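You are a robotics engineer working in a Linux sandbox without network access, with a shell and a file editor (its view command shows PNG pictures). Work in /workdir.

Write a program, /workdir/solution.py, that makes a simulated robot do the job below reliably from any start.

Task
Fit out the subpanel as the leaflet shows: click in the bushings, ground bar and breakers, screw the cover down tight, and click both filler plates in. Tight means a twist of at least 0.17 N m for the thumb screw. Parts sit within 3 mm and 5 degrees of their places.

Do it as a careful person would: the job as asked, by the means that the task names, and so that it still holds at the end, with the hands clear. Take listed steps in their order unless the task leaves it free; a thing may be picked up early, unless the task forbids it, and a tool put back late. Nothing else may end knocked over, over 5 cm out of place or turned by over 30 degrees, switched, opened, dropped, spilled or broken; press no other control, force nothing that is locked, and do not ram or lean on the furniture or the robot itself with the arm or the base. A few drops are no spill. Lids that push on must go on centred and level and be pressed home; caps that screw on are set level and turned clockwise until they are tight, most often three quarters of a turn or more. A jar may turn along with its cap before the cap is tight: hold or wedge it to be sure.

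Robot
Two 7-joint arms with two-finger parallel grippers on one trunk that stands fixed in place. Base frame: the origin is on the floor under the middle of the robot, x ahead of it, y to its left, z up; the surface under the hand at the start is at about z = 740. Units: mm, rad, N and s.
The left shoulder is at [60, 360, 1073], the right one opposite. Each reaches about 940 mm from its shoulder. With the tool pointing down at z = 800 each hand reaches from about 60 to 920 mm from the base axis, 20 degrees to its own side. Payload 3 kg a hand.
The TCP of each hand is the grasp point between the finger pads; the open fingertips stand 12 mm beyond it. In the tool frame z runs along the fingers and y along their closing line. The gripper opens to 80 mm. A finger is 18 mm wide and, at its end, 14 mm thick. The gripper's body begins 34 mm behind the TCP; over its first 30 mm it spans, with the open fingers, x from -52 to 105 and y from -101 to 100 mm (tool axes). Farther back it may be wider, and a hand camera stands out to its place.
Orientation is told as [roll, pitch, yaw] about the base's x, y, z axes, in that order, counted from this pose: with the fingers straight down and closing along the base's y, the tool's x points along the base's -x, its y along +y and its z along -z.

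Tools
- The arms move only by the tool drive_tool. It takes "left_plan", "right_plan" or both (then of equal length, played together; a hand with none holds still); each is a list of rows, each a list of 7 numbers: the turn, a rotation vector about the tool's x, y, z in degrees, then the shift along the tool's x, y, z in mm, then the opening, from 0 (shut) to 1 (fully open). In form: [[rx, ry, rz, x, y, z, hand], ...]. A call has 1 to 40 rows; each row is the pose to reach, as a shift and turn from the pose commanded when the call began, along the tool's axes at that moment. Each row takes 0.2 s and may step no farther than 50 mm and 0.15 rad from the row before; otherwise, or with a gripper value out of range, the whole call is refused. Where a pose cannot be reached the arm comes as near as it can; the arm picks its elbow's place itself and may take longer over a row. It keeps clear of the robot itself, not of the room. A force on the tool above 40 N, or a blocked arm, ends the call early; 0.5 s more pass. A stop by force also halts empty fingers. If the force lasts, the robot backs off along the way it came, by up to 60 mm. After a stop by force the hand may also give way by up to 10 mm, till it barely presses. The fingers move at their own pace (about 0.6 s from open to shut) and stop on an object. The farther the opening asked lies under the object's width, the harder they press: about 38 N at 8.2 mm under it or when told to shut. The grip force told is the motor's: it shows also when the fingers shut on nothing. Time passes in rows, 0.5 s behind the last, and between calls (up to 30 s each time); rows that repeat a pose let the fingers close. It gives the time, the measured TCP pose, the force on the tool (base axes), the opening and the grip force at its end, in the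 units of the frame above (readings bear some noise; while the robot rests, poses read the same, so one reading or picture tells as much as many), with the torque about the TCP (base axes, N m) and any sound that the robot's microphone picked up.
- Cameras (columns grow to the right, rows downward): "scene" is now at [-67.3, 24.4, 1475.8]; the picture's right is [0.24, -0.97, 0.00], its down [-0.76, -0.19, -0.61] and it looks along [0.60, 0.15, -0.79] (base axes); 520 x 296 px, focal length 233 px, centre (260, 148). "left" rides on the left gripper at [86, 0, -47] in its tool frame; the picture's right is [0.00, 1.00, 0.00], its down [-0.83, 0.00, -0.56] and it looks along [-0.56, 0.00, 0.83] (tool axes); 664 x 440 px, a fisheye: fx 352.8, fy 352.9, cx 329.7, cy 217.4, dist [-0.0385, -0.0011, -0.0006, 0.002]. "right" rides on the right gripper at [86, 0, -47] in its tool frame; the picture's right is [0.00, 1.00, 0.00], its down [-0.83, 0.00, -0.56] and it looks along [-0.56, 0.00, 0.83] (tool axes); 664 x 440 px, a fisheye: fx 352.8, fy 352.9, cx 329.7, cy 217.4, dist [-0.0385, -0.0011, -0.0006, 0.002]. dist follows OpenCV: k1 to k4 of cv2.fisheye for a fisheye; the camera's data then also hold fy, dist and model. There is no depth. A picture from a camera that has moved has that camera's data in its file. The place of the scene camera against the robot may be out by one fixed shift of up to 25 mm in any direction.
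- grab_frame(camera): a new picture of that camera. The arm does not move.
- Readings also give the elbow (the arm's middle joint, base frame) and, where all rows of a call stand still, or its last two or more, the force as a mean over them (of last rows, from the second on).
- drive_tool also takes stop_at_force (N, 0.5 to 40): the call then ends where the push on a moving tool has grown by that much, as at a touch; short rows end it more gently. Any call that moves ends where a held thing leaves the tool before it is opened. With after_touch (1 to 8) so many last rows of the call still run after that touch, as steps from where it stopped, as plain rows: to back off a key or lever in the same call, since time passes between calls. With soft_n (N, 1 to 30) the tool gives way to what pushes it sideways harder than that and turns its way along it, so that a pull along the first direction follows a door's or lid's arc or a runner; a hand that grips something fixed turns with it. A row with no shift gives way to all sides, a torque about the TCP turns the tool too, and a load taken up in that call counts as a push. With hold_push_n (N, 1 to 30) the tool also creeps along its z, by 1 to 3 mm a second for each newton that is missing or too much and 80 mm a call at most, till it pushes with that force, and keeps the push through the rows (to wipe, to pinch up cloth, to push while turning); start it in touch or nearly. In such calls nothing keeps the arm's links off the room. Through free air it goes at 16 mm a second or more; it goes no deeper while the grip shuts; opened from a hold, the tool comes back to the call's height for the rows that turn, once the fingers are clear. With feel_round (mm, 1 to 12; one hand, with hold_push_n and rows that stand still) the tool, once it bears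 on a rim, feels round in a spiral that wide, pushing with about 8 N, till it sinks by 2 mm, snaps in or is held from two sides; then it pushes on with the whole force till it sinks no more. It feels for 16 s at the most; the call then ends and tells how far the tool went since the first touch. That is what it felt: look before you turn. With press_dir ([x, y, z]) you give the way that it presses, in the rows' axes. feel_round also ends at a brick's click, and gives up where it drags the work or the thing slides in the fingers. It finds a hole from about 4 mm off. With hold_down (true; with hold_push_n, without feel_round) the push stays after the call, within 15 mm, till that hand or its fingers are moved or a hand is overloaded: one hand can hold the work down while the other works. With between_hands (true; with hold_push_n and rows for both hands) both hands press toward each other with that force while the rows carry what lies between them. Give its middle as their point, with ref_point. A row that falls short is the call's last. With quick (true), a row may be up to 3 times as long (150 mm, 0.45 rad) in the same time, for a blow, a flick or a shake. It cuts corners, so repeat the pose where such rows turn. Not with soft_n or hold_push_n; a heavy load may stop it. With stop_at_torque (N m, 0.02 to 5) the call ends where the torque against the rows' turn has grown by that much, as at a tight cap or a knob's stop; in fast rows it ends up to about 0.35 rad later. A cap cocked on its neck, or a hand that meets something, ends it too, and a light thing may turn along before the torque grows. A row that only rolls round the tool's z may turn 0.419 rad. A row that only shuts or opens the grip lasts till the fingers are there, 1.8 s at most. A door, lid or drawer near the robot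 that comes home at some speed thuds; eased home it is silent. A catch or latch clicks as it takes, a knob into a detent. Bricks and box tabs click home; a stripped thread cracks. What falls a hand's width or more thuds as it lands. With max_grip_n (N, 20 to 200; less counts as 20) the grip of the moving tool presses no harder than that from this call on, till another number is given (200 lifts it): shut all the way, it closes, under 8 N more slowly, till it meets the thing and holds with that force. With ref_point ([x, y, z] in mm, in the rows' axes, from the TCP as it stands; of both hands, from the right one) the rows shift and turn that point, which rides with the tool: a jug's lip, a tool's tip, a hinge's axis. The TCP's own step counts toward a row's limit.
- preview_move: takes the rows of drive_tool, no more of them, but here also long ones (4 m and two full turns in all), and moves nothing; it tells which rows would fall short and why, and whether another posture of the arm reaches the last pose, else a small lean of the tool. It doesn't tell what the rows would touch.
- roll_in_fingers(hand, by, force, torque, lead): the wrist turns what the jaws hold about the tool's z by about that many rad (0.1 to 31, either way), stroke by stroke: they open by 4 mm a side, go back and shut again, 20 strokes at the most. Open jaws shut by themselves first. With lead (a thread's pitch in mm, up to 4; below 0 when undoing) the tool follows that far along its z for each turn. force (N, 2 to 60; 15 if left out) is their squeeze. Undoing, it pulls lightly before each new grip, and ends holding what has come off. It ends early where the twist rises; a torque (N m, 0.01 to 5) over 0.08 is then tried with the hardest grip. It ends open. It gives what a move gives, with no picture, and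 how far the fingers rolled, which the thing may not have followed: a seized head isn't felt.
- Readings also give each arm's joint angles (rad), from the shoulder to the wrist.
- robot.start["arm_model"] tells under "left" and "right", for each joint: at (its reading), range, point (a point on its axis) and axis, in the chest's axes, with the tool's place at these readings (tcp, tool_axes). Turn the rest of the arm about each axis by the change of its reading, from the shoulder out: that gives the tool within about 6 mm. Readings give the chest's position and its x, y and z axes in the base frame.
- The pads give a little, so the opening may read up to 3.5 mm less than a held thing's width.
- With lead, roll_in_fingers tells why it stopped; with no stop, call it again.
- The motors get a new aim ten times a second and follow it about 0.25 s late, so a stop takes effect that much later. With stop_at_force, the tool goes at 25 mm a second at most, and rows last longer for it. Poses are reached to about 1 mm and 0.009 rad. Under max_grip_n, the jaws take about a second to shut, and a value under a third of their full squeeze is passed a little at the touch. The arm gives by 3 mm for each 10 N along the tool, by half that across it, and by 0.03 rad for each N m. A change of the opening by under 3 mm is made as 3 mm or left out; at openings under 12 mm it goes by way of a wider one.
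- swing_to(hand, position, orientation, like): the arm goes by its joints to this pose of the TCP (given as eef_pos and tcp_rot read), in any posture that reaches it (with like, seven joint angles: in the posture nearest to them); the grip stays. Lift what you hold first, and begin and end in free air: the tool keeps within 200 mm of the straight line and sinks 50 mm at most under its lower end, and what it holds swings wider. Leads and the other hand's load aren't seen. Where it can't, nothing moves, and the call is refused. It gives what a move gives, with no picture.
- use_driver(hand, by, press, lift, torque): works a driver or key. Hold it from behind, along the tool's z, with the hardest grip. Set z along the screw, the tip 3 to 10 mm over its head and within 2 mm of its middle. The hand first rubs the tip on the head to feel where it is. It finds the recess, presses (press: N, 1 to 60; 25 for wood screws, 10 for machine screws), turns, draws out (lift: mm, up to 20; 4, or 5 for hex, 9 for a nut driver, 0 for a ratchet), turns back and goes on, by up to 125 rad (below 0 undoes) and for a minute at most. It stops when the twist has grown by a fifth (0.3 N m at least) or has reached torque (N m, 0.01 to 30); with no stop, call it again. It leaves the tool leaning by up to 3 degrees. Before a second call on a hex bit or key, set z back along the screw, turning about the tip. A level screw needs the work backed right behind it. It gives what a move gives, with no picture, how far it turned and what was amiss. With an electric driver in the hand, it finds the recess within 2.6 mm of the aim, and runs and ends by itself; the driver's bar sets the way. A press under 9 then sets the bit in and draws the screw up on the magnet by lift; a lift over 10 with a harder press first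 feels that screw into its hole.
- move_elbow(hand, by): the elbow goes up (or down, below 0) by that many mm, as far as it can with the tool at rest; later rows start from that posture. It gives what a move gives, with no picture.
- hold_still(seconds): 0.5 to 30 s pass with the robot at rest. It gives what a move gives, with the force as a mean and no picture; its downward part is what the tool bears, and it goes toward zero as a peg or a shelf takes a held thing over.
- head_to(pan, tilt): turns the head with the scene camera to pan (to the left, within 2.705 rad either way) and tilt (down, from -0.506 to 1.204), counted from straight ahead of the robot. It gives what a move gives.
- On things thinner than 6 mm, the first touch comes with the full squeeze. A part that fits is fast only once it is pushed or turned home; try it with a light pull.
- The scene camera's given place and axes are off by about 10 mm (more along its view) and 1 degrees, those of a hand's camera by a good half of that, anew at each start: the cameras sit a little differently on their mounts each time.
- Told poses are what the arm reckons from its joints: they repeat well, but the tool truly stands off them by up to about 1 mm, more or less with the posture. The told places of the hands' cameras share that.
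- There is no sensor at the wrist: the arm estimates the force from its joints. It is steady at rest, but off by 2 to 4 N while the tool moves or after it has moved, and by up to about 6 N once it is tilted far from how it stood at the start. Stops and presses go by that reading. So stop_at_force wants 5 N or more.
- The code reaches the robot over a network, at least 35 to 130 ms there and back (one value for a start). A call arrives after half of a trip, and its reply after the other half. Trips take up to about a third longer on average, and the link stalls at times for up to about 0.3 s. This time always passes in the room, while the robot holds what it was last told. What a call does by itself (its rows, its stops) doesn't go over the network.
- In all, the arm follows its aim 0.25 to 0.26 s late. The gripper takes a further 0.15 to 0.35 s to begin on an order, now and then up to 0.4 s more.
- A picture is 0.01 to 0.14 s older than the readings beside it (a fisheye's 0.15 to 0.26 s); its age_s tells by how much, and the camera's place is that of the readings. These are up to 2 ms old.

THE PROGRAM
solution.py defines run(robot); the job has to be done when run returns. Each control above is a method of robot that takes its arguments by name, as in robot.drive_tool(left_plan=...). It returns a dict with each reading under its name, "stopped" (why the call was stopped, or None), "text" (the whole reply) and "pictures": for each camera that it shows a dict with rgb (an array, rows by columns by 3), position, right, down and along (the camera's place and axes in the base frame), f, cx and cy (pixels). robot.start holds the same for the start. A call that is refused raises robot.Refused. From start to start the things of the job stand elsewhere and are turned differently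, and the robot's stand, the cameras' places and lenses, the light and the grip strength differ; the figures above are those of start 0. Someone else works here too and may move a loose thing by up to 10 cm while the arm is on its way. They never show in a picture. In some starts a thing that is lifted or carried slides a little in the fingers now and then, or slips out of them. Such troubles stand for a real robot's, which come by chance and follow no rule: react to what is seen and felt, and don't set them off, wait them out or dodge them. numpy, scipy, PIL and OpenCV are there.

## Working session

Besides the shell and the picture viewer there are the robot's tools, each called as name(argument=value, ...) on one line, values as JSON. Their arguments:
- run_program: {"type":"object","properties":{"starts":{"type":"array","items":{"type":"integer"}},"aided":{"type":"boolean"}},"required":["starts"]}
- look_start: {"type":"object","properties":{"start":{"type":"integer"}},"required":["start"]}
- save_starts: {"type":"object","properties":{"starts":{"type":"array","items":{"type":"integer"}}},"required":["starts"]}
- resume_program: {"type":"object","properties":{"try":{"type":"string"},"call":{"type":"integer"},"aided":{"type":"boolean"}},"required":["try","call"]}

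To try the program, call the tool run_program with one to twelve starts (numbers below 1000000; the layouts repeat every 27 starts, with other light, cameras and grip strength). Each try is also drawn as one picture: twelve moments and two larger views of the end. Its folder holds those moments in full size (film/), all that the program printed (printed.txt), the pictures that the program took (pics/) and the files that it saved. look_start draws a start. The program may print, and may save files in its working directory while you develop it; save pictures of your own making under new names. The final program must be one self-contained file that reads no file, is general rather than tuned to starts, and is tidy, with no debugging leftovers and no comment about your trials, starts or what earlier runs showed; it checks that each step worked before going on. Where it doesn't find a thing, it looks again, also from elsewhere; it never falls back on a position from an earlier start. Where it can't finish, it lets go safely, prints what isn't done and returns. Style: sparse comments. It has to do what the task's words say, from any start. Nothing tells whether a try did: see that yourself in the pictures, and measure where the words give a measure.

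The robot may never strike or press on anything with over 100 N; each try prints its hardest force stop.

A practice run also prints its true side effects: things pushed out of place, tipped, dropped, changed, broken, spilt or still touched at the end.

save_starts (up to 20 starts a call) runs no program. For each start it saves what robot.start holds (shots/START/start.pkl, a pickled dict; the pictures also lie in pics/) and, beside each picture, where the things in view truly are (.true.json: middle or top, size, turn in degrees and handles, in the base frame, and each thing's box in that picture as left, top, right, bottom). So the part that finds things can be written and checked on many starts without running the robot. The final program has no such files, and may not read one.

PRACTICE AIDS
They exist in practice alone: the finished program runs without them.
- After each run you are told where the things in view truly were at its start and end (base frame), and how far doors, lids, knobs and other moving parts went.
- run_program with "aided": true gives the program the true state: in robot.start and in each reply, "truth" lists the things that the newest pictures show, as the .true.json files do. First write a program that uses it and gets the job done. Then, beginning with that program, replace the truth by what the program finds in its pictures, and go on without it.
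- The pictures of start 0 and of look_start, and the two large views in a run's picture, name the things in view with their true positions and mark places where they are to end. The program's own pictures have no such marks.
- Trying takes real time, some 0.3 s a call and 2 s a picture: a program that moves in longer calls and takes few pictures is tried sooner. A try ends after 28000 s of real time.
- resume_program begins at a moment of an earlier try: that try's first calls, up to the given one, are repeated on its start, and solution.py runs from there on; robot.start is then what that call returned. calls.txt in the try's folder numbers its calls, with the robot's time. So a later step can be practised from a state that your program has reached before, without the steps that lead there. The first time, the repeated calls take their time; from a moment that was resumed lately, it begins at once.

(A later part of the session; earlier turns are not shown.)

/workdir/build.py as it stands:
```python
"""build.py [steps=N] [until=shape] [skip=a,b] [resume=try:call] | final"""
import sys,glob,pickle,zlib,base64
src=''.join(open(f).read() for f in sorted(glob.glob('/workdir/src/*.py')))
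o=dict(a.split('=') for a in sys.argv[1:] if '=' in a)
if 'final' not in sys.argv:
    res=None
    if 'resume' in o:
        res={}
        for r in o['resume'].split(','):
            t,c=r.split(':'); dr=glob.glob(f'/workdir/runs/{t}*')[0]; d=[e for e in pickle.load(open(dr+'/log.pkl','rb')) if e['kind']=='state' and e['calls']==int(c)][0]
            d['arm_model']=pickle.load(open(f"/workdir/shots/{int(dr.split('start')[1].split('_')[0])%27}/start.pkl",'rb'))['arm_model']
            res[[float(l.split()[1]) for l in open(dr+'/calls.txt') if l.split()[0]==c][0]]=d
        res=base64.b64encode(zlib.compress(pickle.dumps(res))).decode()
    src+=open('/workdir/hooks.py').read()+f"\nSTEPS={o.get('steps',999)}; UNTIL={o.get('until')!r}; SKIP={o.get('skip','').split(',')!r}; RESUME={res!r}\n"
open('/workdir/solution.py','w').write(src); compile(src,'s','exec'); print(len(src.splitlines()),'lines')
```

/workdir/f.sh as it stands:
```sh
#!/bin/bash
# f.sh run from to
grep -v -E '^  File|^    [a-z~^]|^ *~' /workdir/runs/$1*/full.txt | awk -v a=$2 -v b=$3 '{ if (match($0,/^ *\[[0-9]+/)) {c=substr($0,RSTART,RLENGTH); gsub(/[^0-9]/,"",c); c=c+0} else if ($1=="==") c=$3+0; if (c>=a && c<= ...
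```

```bash
cd /workdir; python build.py
```

```text
2646 lines
```

run_program(starts=[117,119,120,122,123,124])

```text
start 117: the program ran to its end; ended at 3138 s after 1364 calls; force stops 0; side effects: none; picture: runs/038_start117/film.png
truly, at the start (base frame, mm): panel cover middle [484.0, 366.0, 759.0], turned -22.0 degrees; cable bushing middle [741.0, -135.0, 751.0], turned -91.0 degrees; cable bushing middle [800.0, -201.0, 751.0], turned -107.0 degrees; cable bushing middle [471.0, -421.0, 751.0], turned 128.0 degrees; cable bushing middle [709.0, -454.0, 751.0], turned -42.0 degrees; ground bar middle [559.0, 172.0, 745.0], turned 171.0 degrees; fifty amp breaker middle [474.0, -539.0, 759.0], turned 178.0 degrees; thirty amp breaker middle [418.0, -115.0, 759.0], turned -39.0 degrees; twenty amp breaker middle [633.0, -505.0, 749.0], turned -75.0 degrees; ground fault breaker middle [733.0, -333.0, 749.0], turned -100.0 degrees; fifteen amp breaker middle [562.0, -278.0, 749.0], turned 9.0 degrees; twenty amp breaker middle [458.0, -333.0, 749.0], turned -11.0 degrees; ground fault breaker middle [424.0, -226.0, 749.0], turned -102.0 degrees; fifteen amp breaker middle [586.0, -404.0, 749.0], turned -24.0 degrees; thumb screw middle [817.0, -49.0, 755.0], turned -69.0 degrees; thumb screw middle [716.0, -204.0, 755.0], turned 128.0 degrees
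truly, at the end (base frame, mm): panel cover middle [589.0, -20.0, 820.0], turned -90.0 degrees; fifty amp breaker middle [590.0, 75.0, 799.0], turned -90.0 degrees; thirty amp breaker middle [590.0, 37.0, 799.0], turned -90.0 degrees; twenty amp breaker middle [590.0, 8.0, 799.0], turned -90.0 degrees; ground fault breaker middle [590.0, -11.0, 799.0], turned -90.0 degrees; fifteen amp breaker middle [590.0, -86.0, 799.0], turned -90.0 degrees; twenty amp breaker middle [590.0, -49.0, 799.0], turned -90.0 degrees; ground fault breaker middle [590.0, -67.0, 799.0], turned -90.0 degrees; fifteen amp breaker middle [590.0, -29.0, 799.0], turned -90.0 degrees; thumb screw middle [673.0, -163.0, 813.0], turned -153.0 degrees; thumb screw middle [507.0, 123.0, 813.0], turned -48.0 degrees; thumb screw middle [507.0, -163.0, 813.0], turned -139.0 degrees; thumb screw middle [673.0, 123.0, 813.0], turned -62.0 degrees; filler plate middle [590.0, -124.0, 816.0], turned 90.0 degrees; filler plate middle [590.0, -105.0, 816.0], turned 90.0 degrees
636 the red breaker slipped out of the right hand
714 the yellow breaker slipped out of the left hand
852 the cover does not go into the box
1027 the thumb screw does not go into corner 2
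1252 the left hand met something on its way to the filler plate
1364 END call 1364 t 3138.3 wall 2639 caught 15 MB 584

start 119: the program ran to its end; ended at 2667 s after 1205 calls; force stops 1, the hardest at 40 N; side effects: none; picture: runs/038_start119/film.png
truly, at the start (base frame, mm): panel cover middle [527.0, 491.0, 759.0], turned -180.0 degrees; cable bushing middle [757.0, -66.0, 751.0], turned 131.0 degrees; cable bushing middle [646.0, -84.0, 751.0], turned 69.0 degrees; cable bushing middle [592.0, -94.0, 751.0], turned -34.0 degrees; cable bushing middle [506.0, -393.0, 751.0], turned 84.0 degrees; ground bar middle [770.0, 210.0, 745.0], turned 55.0 degrees; fifty amp breaker middle [751.0, -218.0, 773.0], turned -119.0 degrees; thirty amp breaker middle [430.0, -2.0, 759.0], turned 63.0 degrees; twenty amp breaker middle [379.0, -144.0, 749.0], turned -136.0 degrees; ground fault breaker middle [615.0, -374.0, 749.0], turned -153.0 degrees; fifteen amp breaker middle [628.0, -231.0, 749.0], turned -136.0 degrees; twenty amp breaker middle [753.0, 15.0, 749.0], turned -86.0 degrees; ground fault breaker middle [507.0, -245.0, 749.0], turned 137.0 degrees; fifteen amp breaker middle [779.0, -383.0, 749.0], turned 122.0 degrees; thumb screw middle [925.0, -160.0, 755.0], turned -50.0 degrees; thumb screw middle [807.0, 100.0, 755.0], turned 67.0 degrees
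truly, at the end (base frame, mm): panel cover middle [590.0, 130.0, 820.0], turned -90.0 degrees; fifty amp breaker middle [590.0, 225.0, 799.0], turned -90.0 degrees; thirty amp breaker middle [590.0, 187.0, 799.0], turned -90.0 degrees; twenty amp breaker middle [590.0, 159.0, 799.0], turned -90.0 degrees; ground fault breaker middle [590.0, 82.0, 799.0], turned -90.0 degrees; fifteen amp breaker middle [590.0, 64.0, 799.0], turned -90.0 degrees; twenty amp breaker middle [590.0, 102.0, 799.0], turned -90.0 degrees; ground fault breaker middle [590.0, 139.0, 799.0], turned -90.0 degrees; fifteen amp breaker middle [590.0, 120.0, 799.0], turned -90.0 degrees; thumb screw middle [507.0, -13.0, 813.0], turned -93.0 degrees; thumb screw middle [507.0, 273.0, 813.0], turned -48.0 degrees; thumb screw middle [673.0, 273.0, 813.0], turned -22.0 degrees; thumb screw middle [673.0, -13.0, 813.0], turned 0.0 degrees; filler plate middle [590.0, 45.0, 816.0], turned -90.0 degrees; filler plate middle [590.0, 26.0, 816.0], turned -90.0 degrees
371 the orange double breaker slipped out of the right hand
429 the right hand met something on its way to the green double breaker
1205 END call 1205 t 2667.4 wall 2256 caught 15 MB 598

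start 120: the program ran to its end; ended at 3170 s after 1398 calls; force stops 3, the hardest at 40 N; side effects: none; picture: runs/038_start120/film.png
truly, at the start (base frame, mm): panel cover middle [761.0, 423.0, 759.0], turned -176.0 degrees; cable bushing middle [521.0, -270.0, 751.0], turned -57.0 degrees; cable bushing middle [813.0, -90.0, 751.0], turned 102.0 degrees; cable bushing middle [525.0, -188.0, 751.0], turned -161.0 degrees; cable bushing middle [682.0, -263.0, 751.0], turned 161.0 degrees; ground bar middle [716.0, 8.0, 745.0], turned 109.0 degrees; fifty amp breaker middle [681.0, -342.0, 759.0], turned -89.0 degrees; thirty amp breaker middle [423.0, -61.0, 759.0], turned -3.0 degrees; twenty amp breaker middle [646.0, -480.0, 749.0], turned -36.0 degrees; ground fault breaker middle [909.0, -189.0, 749.0], turned 90.0 degrees; fifteen amp breaker middle [539.0, -426.0, 749.0], turned 104.0 degrees; twenty amp breaker middle [768.0, -493.0, 749.0], turned -22.0 degrees; ground fault breaker middle [419.0, -343.0, 749.0], turned -173.0 degrees; fifteen amp breaker middle [718.0, -137.0, 749.0], turned -145.0 degrees; thumb screw middle [449.0, -199.0, 755.0], turned 172.0 degrees; thumb screw middle [878.0, -255.0, 755.0], turned -30.0 degrees
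truly, at the end (base frame, mm): panel cover middle [590.0, 30.0, 820.0], turned -90.0 degrees; fifty amp breaker middle [590.0, 125.0, 799.0], turned -90.0 degrees; thirty amp breaker middle [590.0, 87.0, 799.0], turned -90.0 degrees; twenty amp breaker middle [590.0, 2.0, 799.0], turned -90.0 degrees; ground fault breaker middle [590.0, -17.0, 799.0], turned -89.0 degrees; fifteen amp breaker middle [590.0, 20.0, 799.0], turned -90.0 degrees; twenty amp breaker middle [590.0, 59.0, 799.0], turned -90.0 degrees; ground fault breaker middle [590.0, 40.0, 799.0], turned -90.0 degrees; fifteen amp breaker middle [590.0, -36.0, 799.0], turned -90.0 degrees; thumb screw middle [673.0, 173.0, 813.0], turned 163.0 degrees; thumb screw middle [673.0, -113.0, 813.0], turned -39.0 degrees; thumb screw middle [507.0, 173.0, 813.0], turned -138.0 degrees; thumb screw middle [507.0, -113.0, 813.0], turned -130.0 degrees; filler plate middle [590.0, -74.0, 816.0], turned -90.0 degrees; filler plate middle [590.0, -55.0, 816.0], turned -90.0 degrees
555 the left hand did not get hold of the red breaker
756 the left hand did not get hold of the red breaker
806 the thumb screw is not where it was
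897 no hand can get at a yellow breaker
912 no hand can get at a yellow breaker
1397 END call 1397 t 3169.8 wall 2639 caught 15 MB 602

start 122: the program ran to its end; ended at 2777 s after 1210 calls; force stops 0; side effects: none; picture: runs/038_start122/film.png
truly, at the start (base frame, mm): panel cover middle [712.0, 410.0, 759.0], turned -95.0 degrees; cable bushing middle [913.0, -227.0, 751.0], turned -68.0 degrees; cable bushing middle [623.0, -495.0, 751.0], turned 71.0 degrees; cable bushing middle [877.0, -416.0, 751.0], turned 59.0 degrees; cable bushing middle [502.0, -452.0, 751.0], turned -162.0 degrees; ground bar middle [436.0, 269.0, 745.0], turned 55.0 degrees; fifty amp breaker middle [638.0, -195.0, 759.0], turned 120.0 degrees; thirty amp breaker middle [357.0, -102.0, 759.0], turned 0.0 degrees; twenty amp breaker middle [624.0, -354.0, 749.0], turned -141.0 degrees; ground fault breaker middle [732.0, 155.0, 749.0], turned 29.0 degrees; fifteen amp breaker middle [483.0, -373.0, 749.0], turned 102.0 degrees; twenty amp breaker middle [460.0, -219.0, 749.0], turned 90.0 degrees; ground fault breaker middle [767.0, -261.0, 749.0], turned -157.0 degrees; fifteen amp breaker middle [756.0, -39.0, 749.0], turned -139.0 degrees; thumb screw middle [861.0, -264.0, 755.0], turned 149.0 degrees; thumb screw middle [731.0, -387.0, 755.0], turned 107.0 degrees
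truly, at the end (base frame, mm): panel cover middle [590.0, 30.0, 820.0], turned -90.0 degrees; fifty amp breaker middle [590.0, 125.0, 799.0], turned -90.0 degrees; thirty amp breaker middle [590.0, 87.0, 799.0], turned -90.0 degrees; twenty amp breaker middle [590.0, 58.0, 799.0], turned -90.0 degrees; ground fault breaker middle [590.0, -17.0, 799.0], turned -90.0 degrees; fifteen amp breaker middle [590.0, 21.0, 799.0], turned -90.0 degrees; twenty amp breaker middle [590.0, 2.0, 799.0], turned -90.0 degrees; ground fault breaker middle [590.0, 40.0, 799.0], turned -90.0 degrees; fifteen amp breaker middle [590.0, -36.0, 799.0], turned -90.0 degrees; thumb screw middle [673.0, 173.0, 813.0], turned -87.0 degrees; thumb screw middle [673.0, -113.0, 813.0], turned -125.0 degrees; thumb screw middle [507.0, 173.0, 813.0], turned -159.0 degrees; thumb screw middle [507.0, -113.0, 813.0], turned -81.0 degrees; filler plate middle [590.0, -75.0, 816.0], turned -90.0 degrees; filler plate middle [590.0, -56.0, 816.0], turned -90.0 degrees
753 the blue breaker is not where it was
1210 END call 1210 t 2777.4 wall 2340 caught 15 MB 581

start 123: the program ran to its end; ended at 2649 s after 1185 calls; force stops 1, the hardest at 40 N; side effects: none; picture: runs/038_start123/film.png
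truly, at the start (base frame, mm): panel cover middle [620.0, 460.0, 759.0], turned 109.0 degrees; cable bushing middle [785.0, -225.0, 751.0], turned -10.0 degrees; cable bushing middle [873.0, -211.0, 751.0], turned -48.0 degrees; cable bushing middle [663.0, -105.0, 751.0], turned -110.0 degrees; cable bushing middle [788.0, -58.0, 751.0], turned 140.0 degrees; ground bar middle [727.0, 121.0, 745.0], turned -59.0 degrees; fifty amp breaker middle [738.0, -148.0, 759.0], turned -165.0 degrees; thirty amp breaker middle [444.0, -180.0, 759.0], turned -57.0 degrees; twenty amp breaker middle [635.0, -196.0, 749.0], turned 32.0 degrees; ground fault breaker middle [819.0, -428.0, 749.0], turned 108.0 degrees; fifteen amp breaker middle [558.0, -345.0, 749.0], turned 89.0 degrees; twenty amp breaker middle [723.0, -308.0, 749.0], turned -60.0 degrees; ground fault breaker middle [403.0, -381.0, 749.0], turned 24.0 degrees; fifteen amp breaker middle [310.0, -245.0, 749.0], turned 86.0 degrees; thumb screw middle [636.0, -402.0, 755.0], turned -97.0 degrees; thumb screw middle [461.0, -307.0, 755.0], turned 109.0 degrees
truly, at the end (base frame, mm): panel cover middle [590.0, 80.0, 820.0], turned -90.0 degrees; fifty amp breaker middle [590.0, 175.0, 799.0], turned -90.0 degrees; thirty amp breaker middle [590.0, 137.0, 799.0], turned -90.0 degrees; twenty amp breaker middle [590.0, 51.0, 799.0], turned -90.0 degrees; ground fault breaker middle [590.0, 32.0, 799.0], turned -90.0 degrees; fifteen amp breaker middle [590.0, 71.0, 799.0], turned -90.0 degrees; twenty amp breaker middle [590.0, 108.0, 799.0], turned -90.0 degrees; ground fault breaker middle [590.0, 89.0, 799.0], turned -90.0 degrees; fifteen amp breaker middle [590.0, 13.0, 799.0], turned -90.0 degrees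; thumb screw middle [673.0, -63.0, 813.0], turned 38.0 degrees; thumb screw middle [507.0, -63.0, 813.0], turned -70.0 degrees; thumb screw middle [507.0, 223.0, 813.0], turned 11.0 degrees; thumb screw middle [673.0, 223.0, 813.0], turned 179.0 degrees; filler plate middle [590.0, -6.0, 816.0], turned 90.0 degrees; filler plate middle [590.0, -25.0, 816.0], turned -90.0 degrees
525 the right hand met something on its way to the red breaker
1185 END call 1185 t 2649.3 wall 2256 caught 15 MB 596

start 124: the program ran to its end; ended at 2604 s after 1104 calls; force stops 0; side effects: none; picture: runs/038_start124/film.png
truly, at the start (base frame, mm): panel cover middle [597.0, 442.0, 759.0], turned 73.0 degrees; cable bushing middle [700.0, -367.0, 751.0], turned -21.0 degrees; cable bushing middle [770.0, -246.0, 751.0], turned -53.0 degrees; cable bushing middle [799.0, -96.0, 751.0], turned 42.0 degrees; cable bushing middle [748.0, -308.0, 751.0], turned -20.0 degrees; fifty amp breaker middle [421.0, -457.0, 759.0], turned 83.0 degrees; thirty amp breaker middle [535.0, -195.0, 773.0], turned -93.0 degrees; twenty amp breaker middle [641.0, -220.0, 749.0], turned -161.0 degrees; ground fault breaker middle [433.0, -117.0, 749.0], turned 140.0 degrees; fifteen amp breaker middle [737.0, -474.0, 749.0], turned -115.0 degrees; twenty amp breaker middle [893.0, -269.0, 749.0], turned -168.0 degrees; ground fault breaker middle [367.0, -332.0, 749.0], turned 179.0 degrees; fifteen amp breaker middle [309.0, -122.0, 749.0], turned -146.0 degrees; thumb screw middle [560.0, -421.0, 755.0], turned -139.0 degrees; thumb screw middle [620.0, -348.0, 755.0], turned 10.0 degrees; thumb screw middle [553.0, -355.0, 755.0], turned -123.0 degrees
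truly, at the end (base frame, mm): panel cover middle [590.0, 30.0, 820.0], turned -90.0 degrees; fifty amp breaker middle [590.0, 125.0, 799.0], turned -90.0 degrees; thirty amp breaker middle [590.0, 87.0, 799.0], turned -90.0 degrees; twenty amp breaker middle [590.0, 2.0, 799.0], turned -90.0 degrees; ground fault breaker middle [590.0, -18.0, 799.0], turned -90.0 degrees; fifteen amp breaker middle [590.0, -36.0, 799.0], turned -90.0 degrees; twenty amp breaker middle [590.0, 58.0, 799.0], turned -90.0 degrees; ground fault breaker middle [590.0, 40.0, 799.0], turned -90.0 degrees; fifteen amp breaker middle [590.0, 21.0, 799.0], turned -90.0 degrees; thumb screw middle [673.0, -113.0, 813.0], turned 35.0 degrees; thumb screw middle [507.0, 173.0, 813.0], turned 16.0 degrees; thumb screw middle [673.0, 173.0, 813.0], turned -164.0 degrees; thumb screw middle [507.0, -113.0, 813.0], turned -103.0 degrees; filler plate middle [590.0, -56.0, 816.0], turned -90.0 degrees; filler plate middle [590.0, -75.0, 816.0], turned 90.0 degrees
447 the right arm finds no clear way
1096 END call 1096 t 2603.7 wall 2215 caught 15 MB 598
```

```bash
cd /workdir; mkdir -p keep; cp -r src keep/src_038; for s in 117 119 120 122 123 124; do echo "$s pops $(grep heard runs/038_start$s/full.txt | grep -o pop | wc -l)"; grep -E "\] (end|middle) " runs/038_start$s/full.txt | sed 's/.*\] \(end\|middle\)/\1/; s/\[[^[]*\]$//' | tr '\n' ' ' | tr -s ' '; echo; done; ./f.sh 038_start117 820 900 130; ./f.sh 038_start117 985 1060 130
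```

```text
117 pops 0
end True [ 0.1 -46.7 33.3] end True [ -0. -46.7 33.3] middle [-1.4 -0.2 2. ] [ 0.1 -46. 33.1] end True [ -1. -46.2 33.1] end True [ -1. -46.2 33.1] middle [-1.2 1.6 0.9] [ -0.1 -46.1 33.4] 
119 pops 0
end True [ -0.1 -46.3 33.3] end True [ -0.1 -46.3 33.3] middle [ 1.6 -0.8 0.8] [ 0. -45.5 33.4] end True [ -1.5 -45.5 33.3] end True [ -1.5 -45.6 33.3] middle [-0. 0.3 -0.2] [ -0.6 -45.6 33.5] 
120 pops 0
end True [ 0.4 -46.4 32.5] end True [ 0.4 -46.4 32.4] middle [ 0.5 -2.6 0.1] [ 0.3 -45.8 32.4] end True [ -1.8 -45.3 32.2] end True [ -1.8 -45.3 32.2] middle [ 0.4 -1.9 0.7] [ -0.7 -45.6 32.3] 
122 pops 0
end True [ 0.4 -46.4 33.1] end True [ 0.4 -46.4 33.1] middle [-0.3 0.7 -1.3] [ 0.2 -45.7 33.2] end True [ -1.5 -45. 33.3] end True [ -1.5 -45.2 33.3] middle [-1.1 1. -1. ] [ -0.7 -45.8 33.1] 
123 pops 0
end True [ -0.1 -45.3 33.4] end True [ -0. -45.3 33.4] middle [ 0.5 -0.5 -1.4] [ -0.2 -44.6 33.4] end True [ -1.8 -44.9 33.5] end True [ -1.8 -45. 33.5] middle [-1.6 -0. -1.6] [ -0.4 -45.1 33.6] 
124 pops 0
end True [ 0.1 -46.4 33.6] end True [ 0.1 -46.4 33.6] middle [ 0.9 -2.5 1.6] [ 0.1 -45.6 33.6] end True [ -0.4 -45.6 33.5] end True [ -0.4 -45.7 33.5] middle [-1.2 -1.6 2.2] [ 0.8 -44.9 33.5] 
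   [821|77] pick 0.99 [1.  0.2 0. ] [ 0.  0. -0.]
  install  right [546. -20. 834.] tilt 0 w 14 the box
   [834|77] feel 4.3 [-0.1  0.4  4.3] [0. 0. 0.]
      [835] drive_tool stopped in row 2 (right hand): it sank and bears again, or is held from two sides 
   [835|77] round 3.8 [ 2.  -0.8  3.8] [0. 0. 0.]
      [836] drive_tool stopped in row 2 (right hand): it sank and bears again, or is held from two sides 
   [836|77] round 3.2 [ 2.4 -1.3  3.2] [0. 0. 0.]
   [841|77] feel 9.5 [-2.1  0.5  9.5] [0. 0. 0.]
      [842] drive_tool stopped in row 2 (right hand): it sank and bears again, or is held from two sides 
   [842|77] round 5.3 [ 0.3 -1.4  5.3] [0. 0. 0.]
      [843] drive_tool stopped in row 2 (right hand): it sank and bears again, or is held from two sides 
   [843|77] round 5.2 [ 0.6 -0.1  5.2] [0. 0. 0.]
   [849|77] feel 5.2 [ 0.  -0.3  5.2] [0. 0. 0.]
   [850|77] round 3.9 [-0.2 -1.5  3.9] [0. 0. 0.]
      [851] drive_tool stopped in row 2 (right hand): it sank and bears again, or is held from two sides 
   [851|77] round 2.2 [-1.  -0.6  2.2] [0. 0. 0.]
the cover does not go into the box
  put_down  right [ 445. -399.  779.] tilt 1 w 14 
   [858|77] down -1.55 [0.8 0.1 1.6] [-0.   0.1  0.2]
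   [878|82] look [] [ 445.3 -398.7  778.9] [0. 0. 0.]
== call 878 t=1666 wall=1576 cover
  pick cover right [ 445. -400.  773.] tilt 0 w 14 
   [882|83] pick 0.99 [-0.7  0.1  0. ] [ 0.  0. -0.]
  install  right [546. -19. 834.] tilt 0 w 14 the box
   [895|83] feel 0.3 [-0.5  0.3  0.3] [0. 0. 0.]
      [994] roll_in_fingers stopped: the twist at the wrist rose to the torque asked for [672.9 122.9 834.4]
   [994|84] roll the twist at the wrist rose to the torque asked for [-142.4   82.3   94.4]
      [996] drive_tool stopped in row 3 (left hand): the torque grew by the amount asked 
   [996|84] twist ('stopped in row 3 (left hand): the torque grew by the amount asked; the commanded pose is now the measured one'
== call 999 t=2029 wall=1853 thumb screw
  pick thumb screw left [774.  34. 772.] tilt 0 w 24 
   [1003|85] pick 1.0 [-0.5 -0.1  0. ] [0.  0.  0.4]
  install  left [ 508. -163.  833.] tilt 0 w 24 corner 2
   [1018|85] feel 9.3 [-0.4 -0.6  9.3] [0. 0. 0.]
      [1019] drive_tool stopped in row 2 (left hand): it sank and bears again, or is held from two sides 
   [1019|85] round 9.2 [-0.5 -0.7  9.2] [0. 0. 0.]
      [1020] drive_tool stopped in row 2 (left hand): it sank and bears again, or is held from two sides 
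   [1020|85] round 9.2 [-0.6 -0.8  9.2] [0. 0. 0.]
   [1024|85] feel 13.9 [ 1.2  1.1 13.9] [0. 0. 0.]
      [1025] drive_tool stopped in row 2 (left hand): it sank and bears again, or is held from two sides 
   [1025|85] round 9.2 [1.3 0.8 9.2] [0. 0. 0.]
      [1026] drive_tool stopped in row 2 (left hand): it sank and bears again, or is held from two sides 
   [1026|85] round 9.2 [1.2 0.8 9.2] [0. 0. 0.]
the thumb screw does not go into corner 2
  put_down  left [ 388. -165.  771.] tilt 0 w 24 
   [1034|85] down 7.59 [-0.1  0.6 -7.6] [-0.1  0.1  0. ]
   [1057|90] look [] [ 388.5 -164.8  771.4] [0. 0. 0.]
== call 1057 t=2134 wall=1932 thumb screw
  pick thumb screw left [ 388. -162.  772.] tilt 0 w 24 
```

```bash
cd /workdir; ./f.sh 038_start120 535 580 140; echo ...; ./f.sh 038_start120 745 965 140 | grep -v "press (" ; echo; ./f.sh 038_start119 400 450 140; ./f.sh 038_start123 515 550 140;  ./f.sh 038_start117 1240 1275 140
```

```text
   [541|67] down 1.07 [ 1.1 -0.1  0. ] [-0.3 -0.   0. ]
== call 544 t=973 wall=940 red breaker
  pick red breaker left [369.  41. 794.] tilt 0 w 42 
   [551|68] pick 0.91 [ 0.6 -0.5  0. ] [-0.  -0.  -0.1]
      [554] drive_tool stopped in row 1 (left hand): the force on the tool passed its limit at 40 N (the readings are from after the stop) 
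   [554|68] miss 50.7 [-0.2  0.4  0.7] [ 0.  -0.1 -0.2]
the left hand did not get hold of the red breaker
   [572|73] look [] [370.  40. 773.] [0. 0. 0.]
== call 572 t=1013 wall=970 red breaker
  pick red breaker right [369.  42. 794.] tilt 0 w 42 
   [579|74] pick 0.9 [0.1 0.3 0. ] [0.  0.  0.3]
  install  right [590.  56. 820.] tilt 0 w 42 slot 5
...
== call 745 t=1324 wall=1227 red breaker
  pick red breaker left [368.  11. 794.] tilt 0 w 42 
   [752|83] pick 0.91 [ 0.3 -1.3  0. ] [-0.  -0.   0.1]
      [755] drive_tool stopped in row 1 (left hand): the force on the tool passed its limit at 40 N (the readings are from after the stop) 
   [755|83] miss 51.5 [ 0.1 -0.   0.5] [-0.   0.4 -0.1]
the left hand did not get hold of the red breaker
   [776|88] look [] [370.  10. 773.] [0. 0. 0.]
== call 776 t=1371 wall=1257 red breaker
  pick red breaker right [368.  12. 794.] tilt 0 w 42 
   [780|89] pick 0.91 [0.  0.5 0. ] [-0.  -0.   0.1]
  install  right [590.  -1. 820.] tilt 0 w 42 slot 8
   [794|89] feel 1.2 [ 0.6 -0.3  1.2] [0. 0. 0.]
      [797] drive_tool heard: snap 
== call 802 t=1416 wall=1299 yellow breaker
  pick thumb screw right [ 877. -255.  768.] tilt 15 w 24 
the thumb screw is not where it was
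   [825|95] look [] [ 878.1 -254.9  755. ] [0. 0. 0.]
== call 825 t=1445 wall=1325 yellow breaker
  pick thumb screw right [ 877. -256.  768.] tilt 15 w 24 
   [829|96] pick 0.94 [-0.5 -0.8  0. ] [0.  0.  0.5]
  put_down  right [ 371. -139.  768.] tilt 15 w 24 
   [839|96] down 0.3 [ 0.5  0.7 -0.5] [ 0.3  0.2 -0. ]
== call 842 t=1476 wall=1358 yellow breaker
  push yellow breaker right [ 823. -149.  773.] tilt 25 w 0.0 (np.int64(80), array([ 14.8, -54. ,   0. ]))
   [846|97] pick 0.89 [ 0.   0.8 -0.6] [0.2 0.  0. ]
   [849|97] pushed None [ 0.9 -0.9  0.1] [-0.1  0.  -0.1]
   [869|102] look [] [ 924.6 -242.9  749. ] [0. 0. 0.]
== call 869 t=1529 wall=1398 yellow breaker
  push yellow breaker right [ 842. -162.  761.] tilt 28 w 0.0 (np.int64(80), array([  9.4, -22.1,   0. ]))
   [873|103] pick 0.83 [ 0.   0.1 -0.8] [-0.2 -0.  -0. ]
   [877|103] pushed None [0.7 0.4 0. ] [-0.3 -0.2  0.1]
   [897|108] look [] [ 934.3 -223.8  749. ] [0. 0. 0.]
== call 897 t=1582 wall=1439 yellow breaker
no hand can get at a yellow breaker
   [912|113] look [] [ 938.1 -211.1  749. ] [0. 0. 0.]
== call 912 t=1639 wall=1499 yellow breaker
no hand can get at a yellow breaker
   [927|118] look [] [ 938. -211.  749.] [0. 0. 0.]
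== call 927 t=1697 wall=1564 yellow breaker
  push yellow breaker right [ 895. -198.  760.] tilt 25 w 0.0 (np.int64(0), array([ -2.3, -23.9,   0. ]))
   [931|119] pick 0.9 [-0.  -0.3 -0.1] [-0.3  0.  -0. ]
   [934|119] pushed None [ 0.3 -0.3 -0.4] [ 0.5  0.4 -0.2]
   [954|124] look [] [ 935.5 -235.   749. ] [0. 0. 0.]
== call 954 t=1764 wall=1628 yellow breaker
  pick yellow breaker right [ 909. -254.  758.] tilt 30 w 41 
   [959|125] pick 0.73 [ 0.  -0.1 -0.2] [-0. -0. -0.]
  put_down  right [340. -21. 758.] tilt 29 w 41 
   refused swing_to it found no way there; nothing moved right [340.5 -21.5 883.5] [ 0.4  0.1  0.3  2.6 -1.8  0.1 -1.1]

   [400|56] pick 0.93 [-0.3  0.2  0. ] [0. 0. 0.]
  install  right [590. 225. 820.] tilt 0 w 42.0 slot 1
   [414|56] feel 1.4 [ 0.1 -0.2  1.4] [0. 0. 0.]
   [415|56] press (12, False) [-94.6  -0.2  81.5]
   [416|56] press (20, False) [-94.3  -0.1  81.5]
      [417] drive_tool heard: snap 
   [417|56] press (28, True) [-94.8  -0.4  80.4]
== call 422 t=726 wall=729 green double breaker
  pick green double breaker right [399.  12. 771.] tilt 0 w 41.0 
   [426|57] pick 0.83 [ 0.   0.  -0.3] [-0.1  0.  -0. ]
   [429|57] met [-0.4  0.3  0. ] [  0.2   0.  -18.7] [ 0.   0.1 -0.1]
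the right hand met something on its way to the green double breaker
   [446|62] look [] [430.9  -1.1 758.5] [0. 0. 0.]
== call 446 t=764 wall=762 green double breaker
  pick green double breaker right [372.  81. 766.] tilt 0 w 41.0 
   [450|63] pick 0.86 [-0.   0.1 -0.2] [ 0.2 -0.  -0. ]
  put_down  right [397.  60. 766.] tilt 0 w 41.0 
   [518|57] pick 0.92 [-0.   0.3 -3.6] [ -0.    0.2 180. ]
== call 518 t=909 wall=895 red breaker
  pick red breaker right [ 727. -330.  758.] tilt 30 w 42 
   [522|58] pick 0.92 [0.  0.3 0.1] [0.2 0.  0. ]
   [525|58] met [ 1.4  1.4 -0.4] [-3.5 -0.6 -6.2] [-0.2 -0.1  0. ]
the right hand met something on its way to the red breaker
   [542|63] look [] [ 722.1 -306.3  749. ] [0. 0. 0.]
== call 542 t=938 wall=920 red breaker
  pick red breaker right [ 729. -331.  756.] tilt 7 w 42 
   [546|64] pick 0.91 [ 0.  -0.  -1.9] [0.1 0.  0. ]
  put_down  right [370.  46. 795.] tilt 82 w 42 
      [1240] drive_tool heard: snap 
   [1240|100] press (20, True) [88.7 -1.  85.3]
== call 1245 t=2925 wall=2482 filler plate
  push filler plate left [719.  16. 764.] tilt 9 w 0.0 (np.int64(0), array([28.5, 28.1,  0. ]))
   [1249|101] pick 0.9 [0. 0. 0.] [ 0.  0. -0.]
   [1252|101] met [ 3.5  1.6 -0.3] [  1.2  -0.2 -10.1] [-0.1 -0.2  0. ]
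the left hand met something on its way to the filler plate
   [1269|106] look [] [712.2  41.7 750.8] [0. 0. 0.]
== call 1269 t=2968 wall=2515 filler plate
  push filler plate left [721. -12. 757.] tilt 11 w 0.0 (np.int64(24), array([ 1.7, 96. ,  0. ]))
   [1273|107] pick 0.87 [0. 0. 0.] [0. 0. 0.]
```

```bash
cd /workdir && ls && wc -l src/*.py && cat build.py && ls runs | tail -20
```

```text
all.py
box0.pkl
build.py
cal0.pkl
cal0r.pkl
dev.py
ed.py
ex.sh
exp.py
exps
f.sh
hooks.py
keep
key.py
lg.py
mv.py
old
pics
runs
shots
show.py
show2.py
solution.py
src
start0
t6.py
t9.py
tools
tr.py
v
xlib.py
   165 src/a_core.py
   219 src/b_models.py
   586 src/c_vision.py
   123 src/d_arm.py
   192 src/e_scene.py
   702 src/f_plan.py
   570 src/g_job.py
  2557 total
"""build.py [steps=N] [until=shape] [skip=a,b] [resume=try:call] | final"""
import sys,glob,pickle,zlib,base64
src=''.join(open(f).read() for f in sorted(glob.glob('/workdir/src/*.py')))
o=dict(a.split('=') for a in sys.argv[1:] if '=' in a)
if 'final' not in sys.argv:
    res=None
    if 'resume' in o:
        res={}
        for r in o['resume'].split(','):
            t,c=r.split(':'); dr=glob.glob(f'/workdir/runs/{t}*')[0]; d=[e for e in pickle.load(open(dr+'/log.pkl','rb')) if e['kind']=='state' and e['calls']==int(c)][0]
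            d['arm_model']=pickle.load(open(f"/workdir/shots/{int(dr.split('start')[1].split('_')[0])%27}/start.pkl",'rb'))['arm_model']
            res[[float(l.split()[1]) for l in open(dr+'/calls.txt') if l.split()[0]==c][0]]=d
        res=base64.b64encode(zlib.compress(pickle.dumps(res))).decode()
    src+=open('/workdir/hooks.py').read()+f"\nSTEPS={o.get('steps',999)}; UNTIL={o.get('until')!r}; SKIP={o.get('skip','').split(',')!r}; RESUME={res!r}\n"
open('/workdir/solution.py','w').write(src); compile(src,'s','exec'); print(len(src.splitlines()),'lines')
034_start3
035_start103
035_start117
035_start118
035_start119
035_start120
035_start121
036_start113
036_start117
036_start119
037_start113
037_start117
037_start118
037_start119
038_start117
038_start119
038_start120
038_start122
038_start123
038_start124
```

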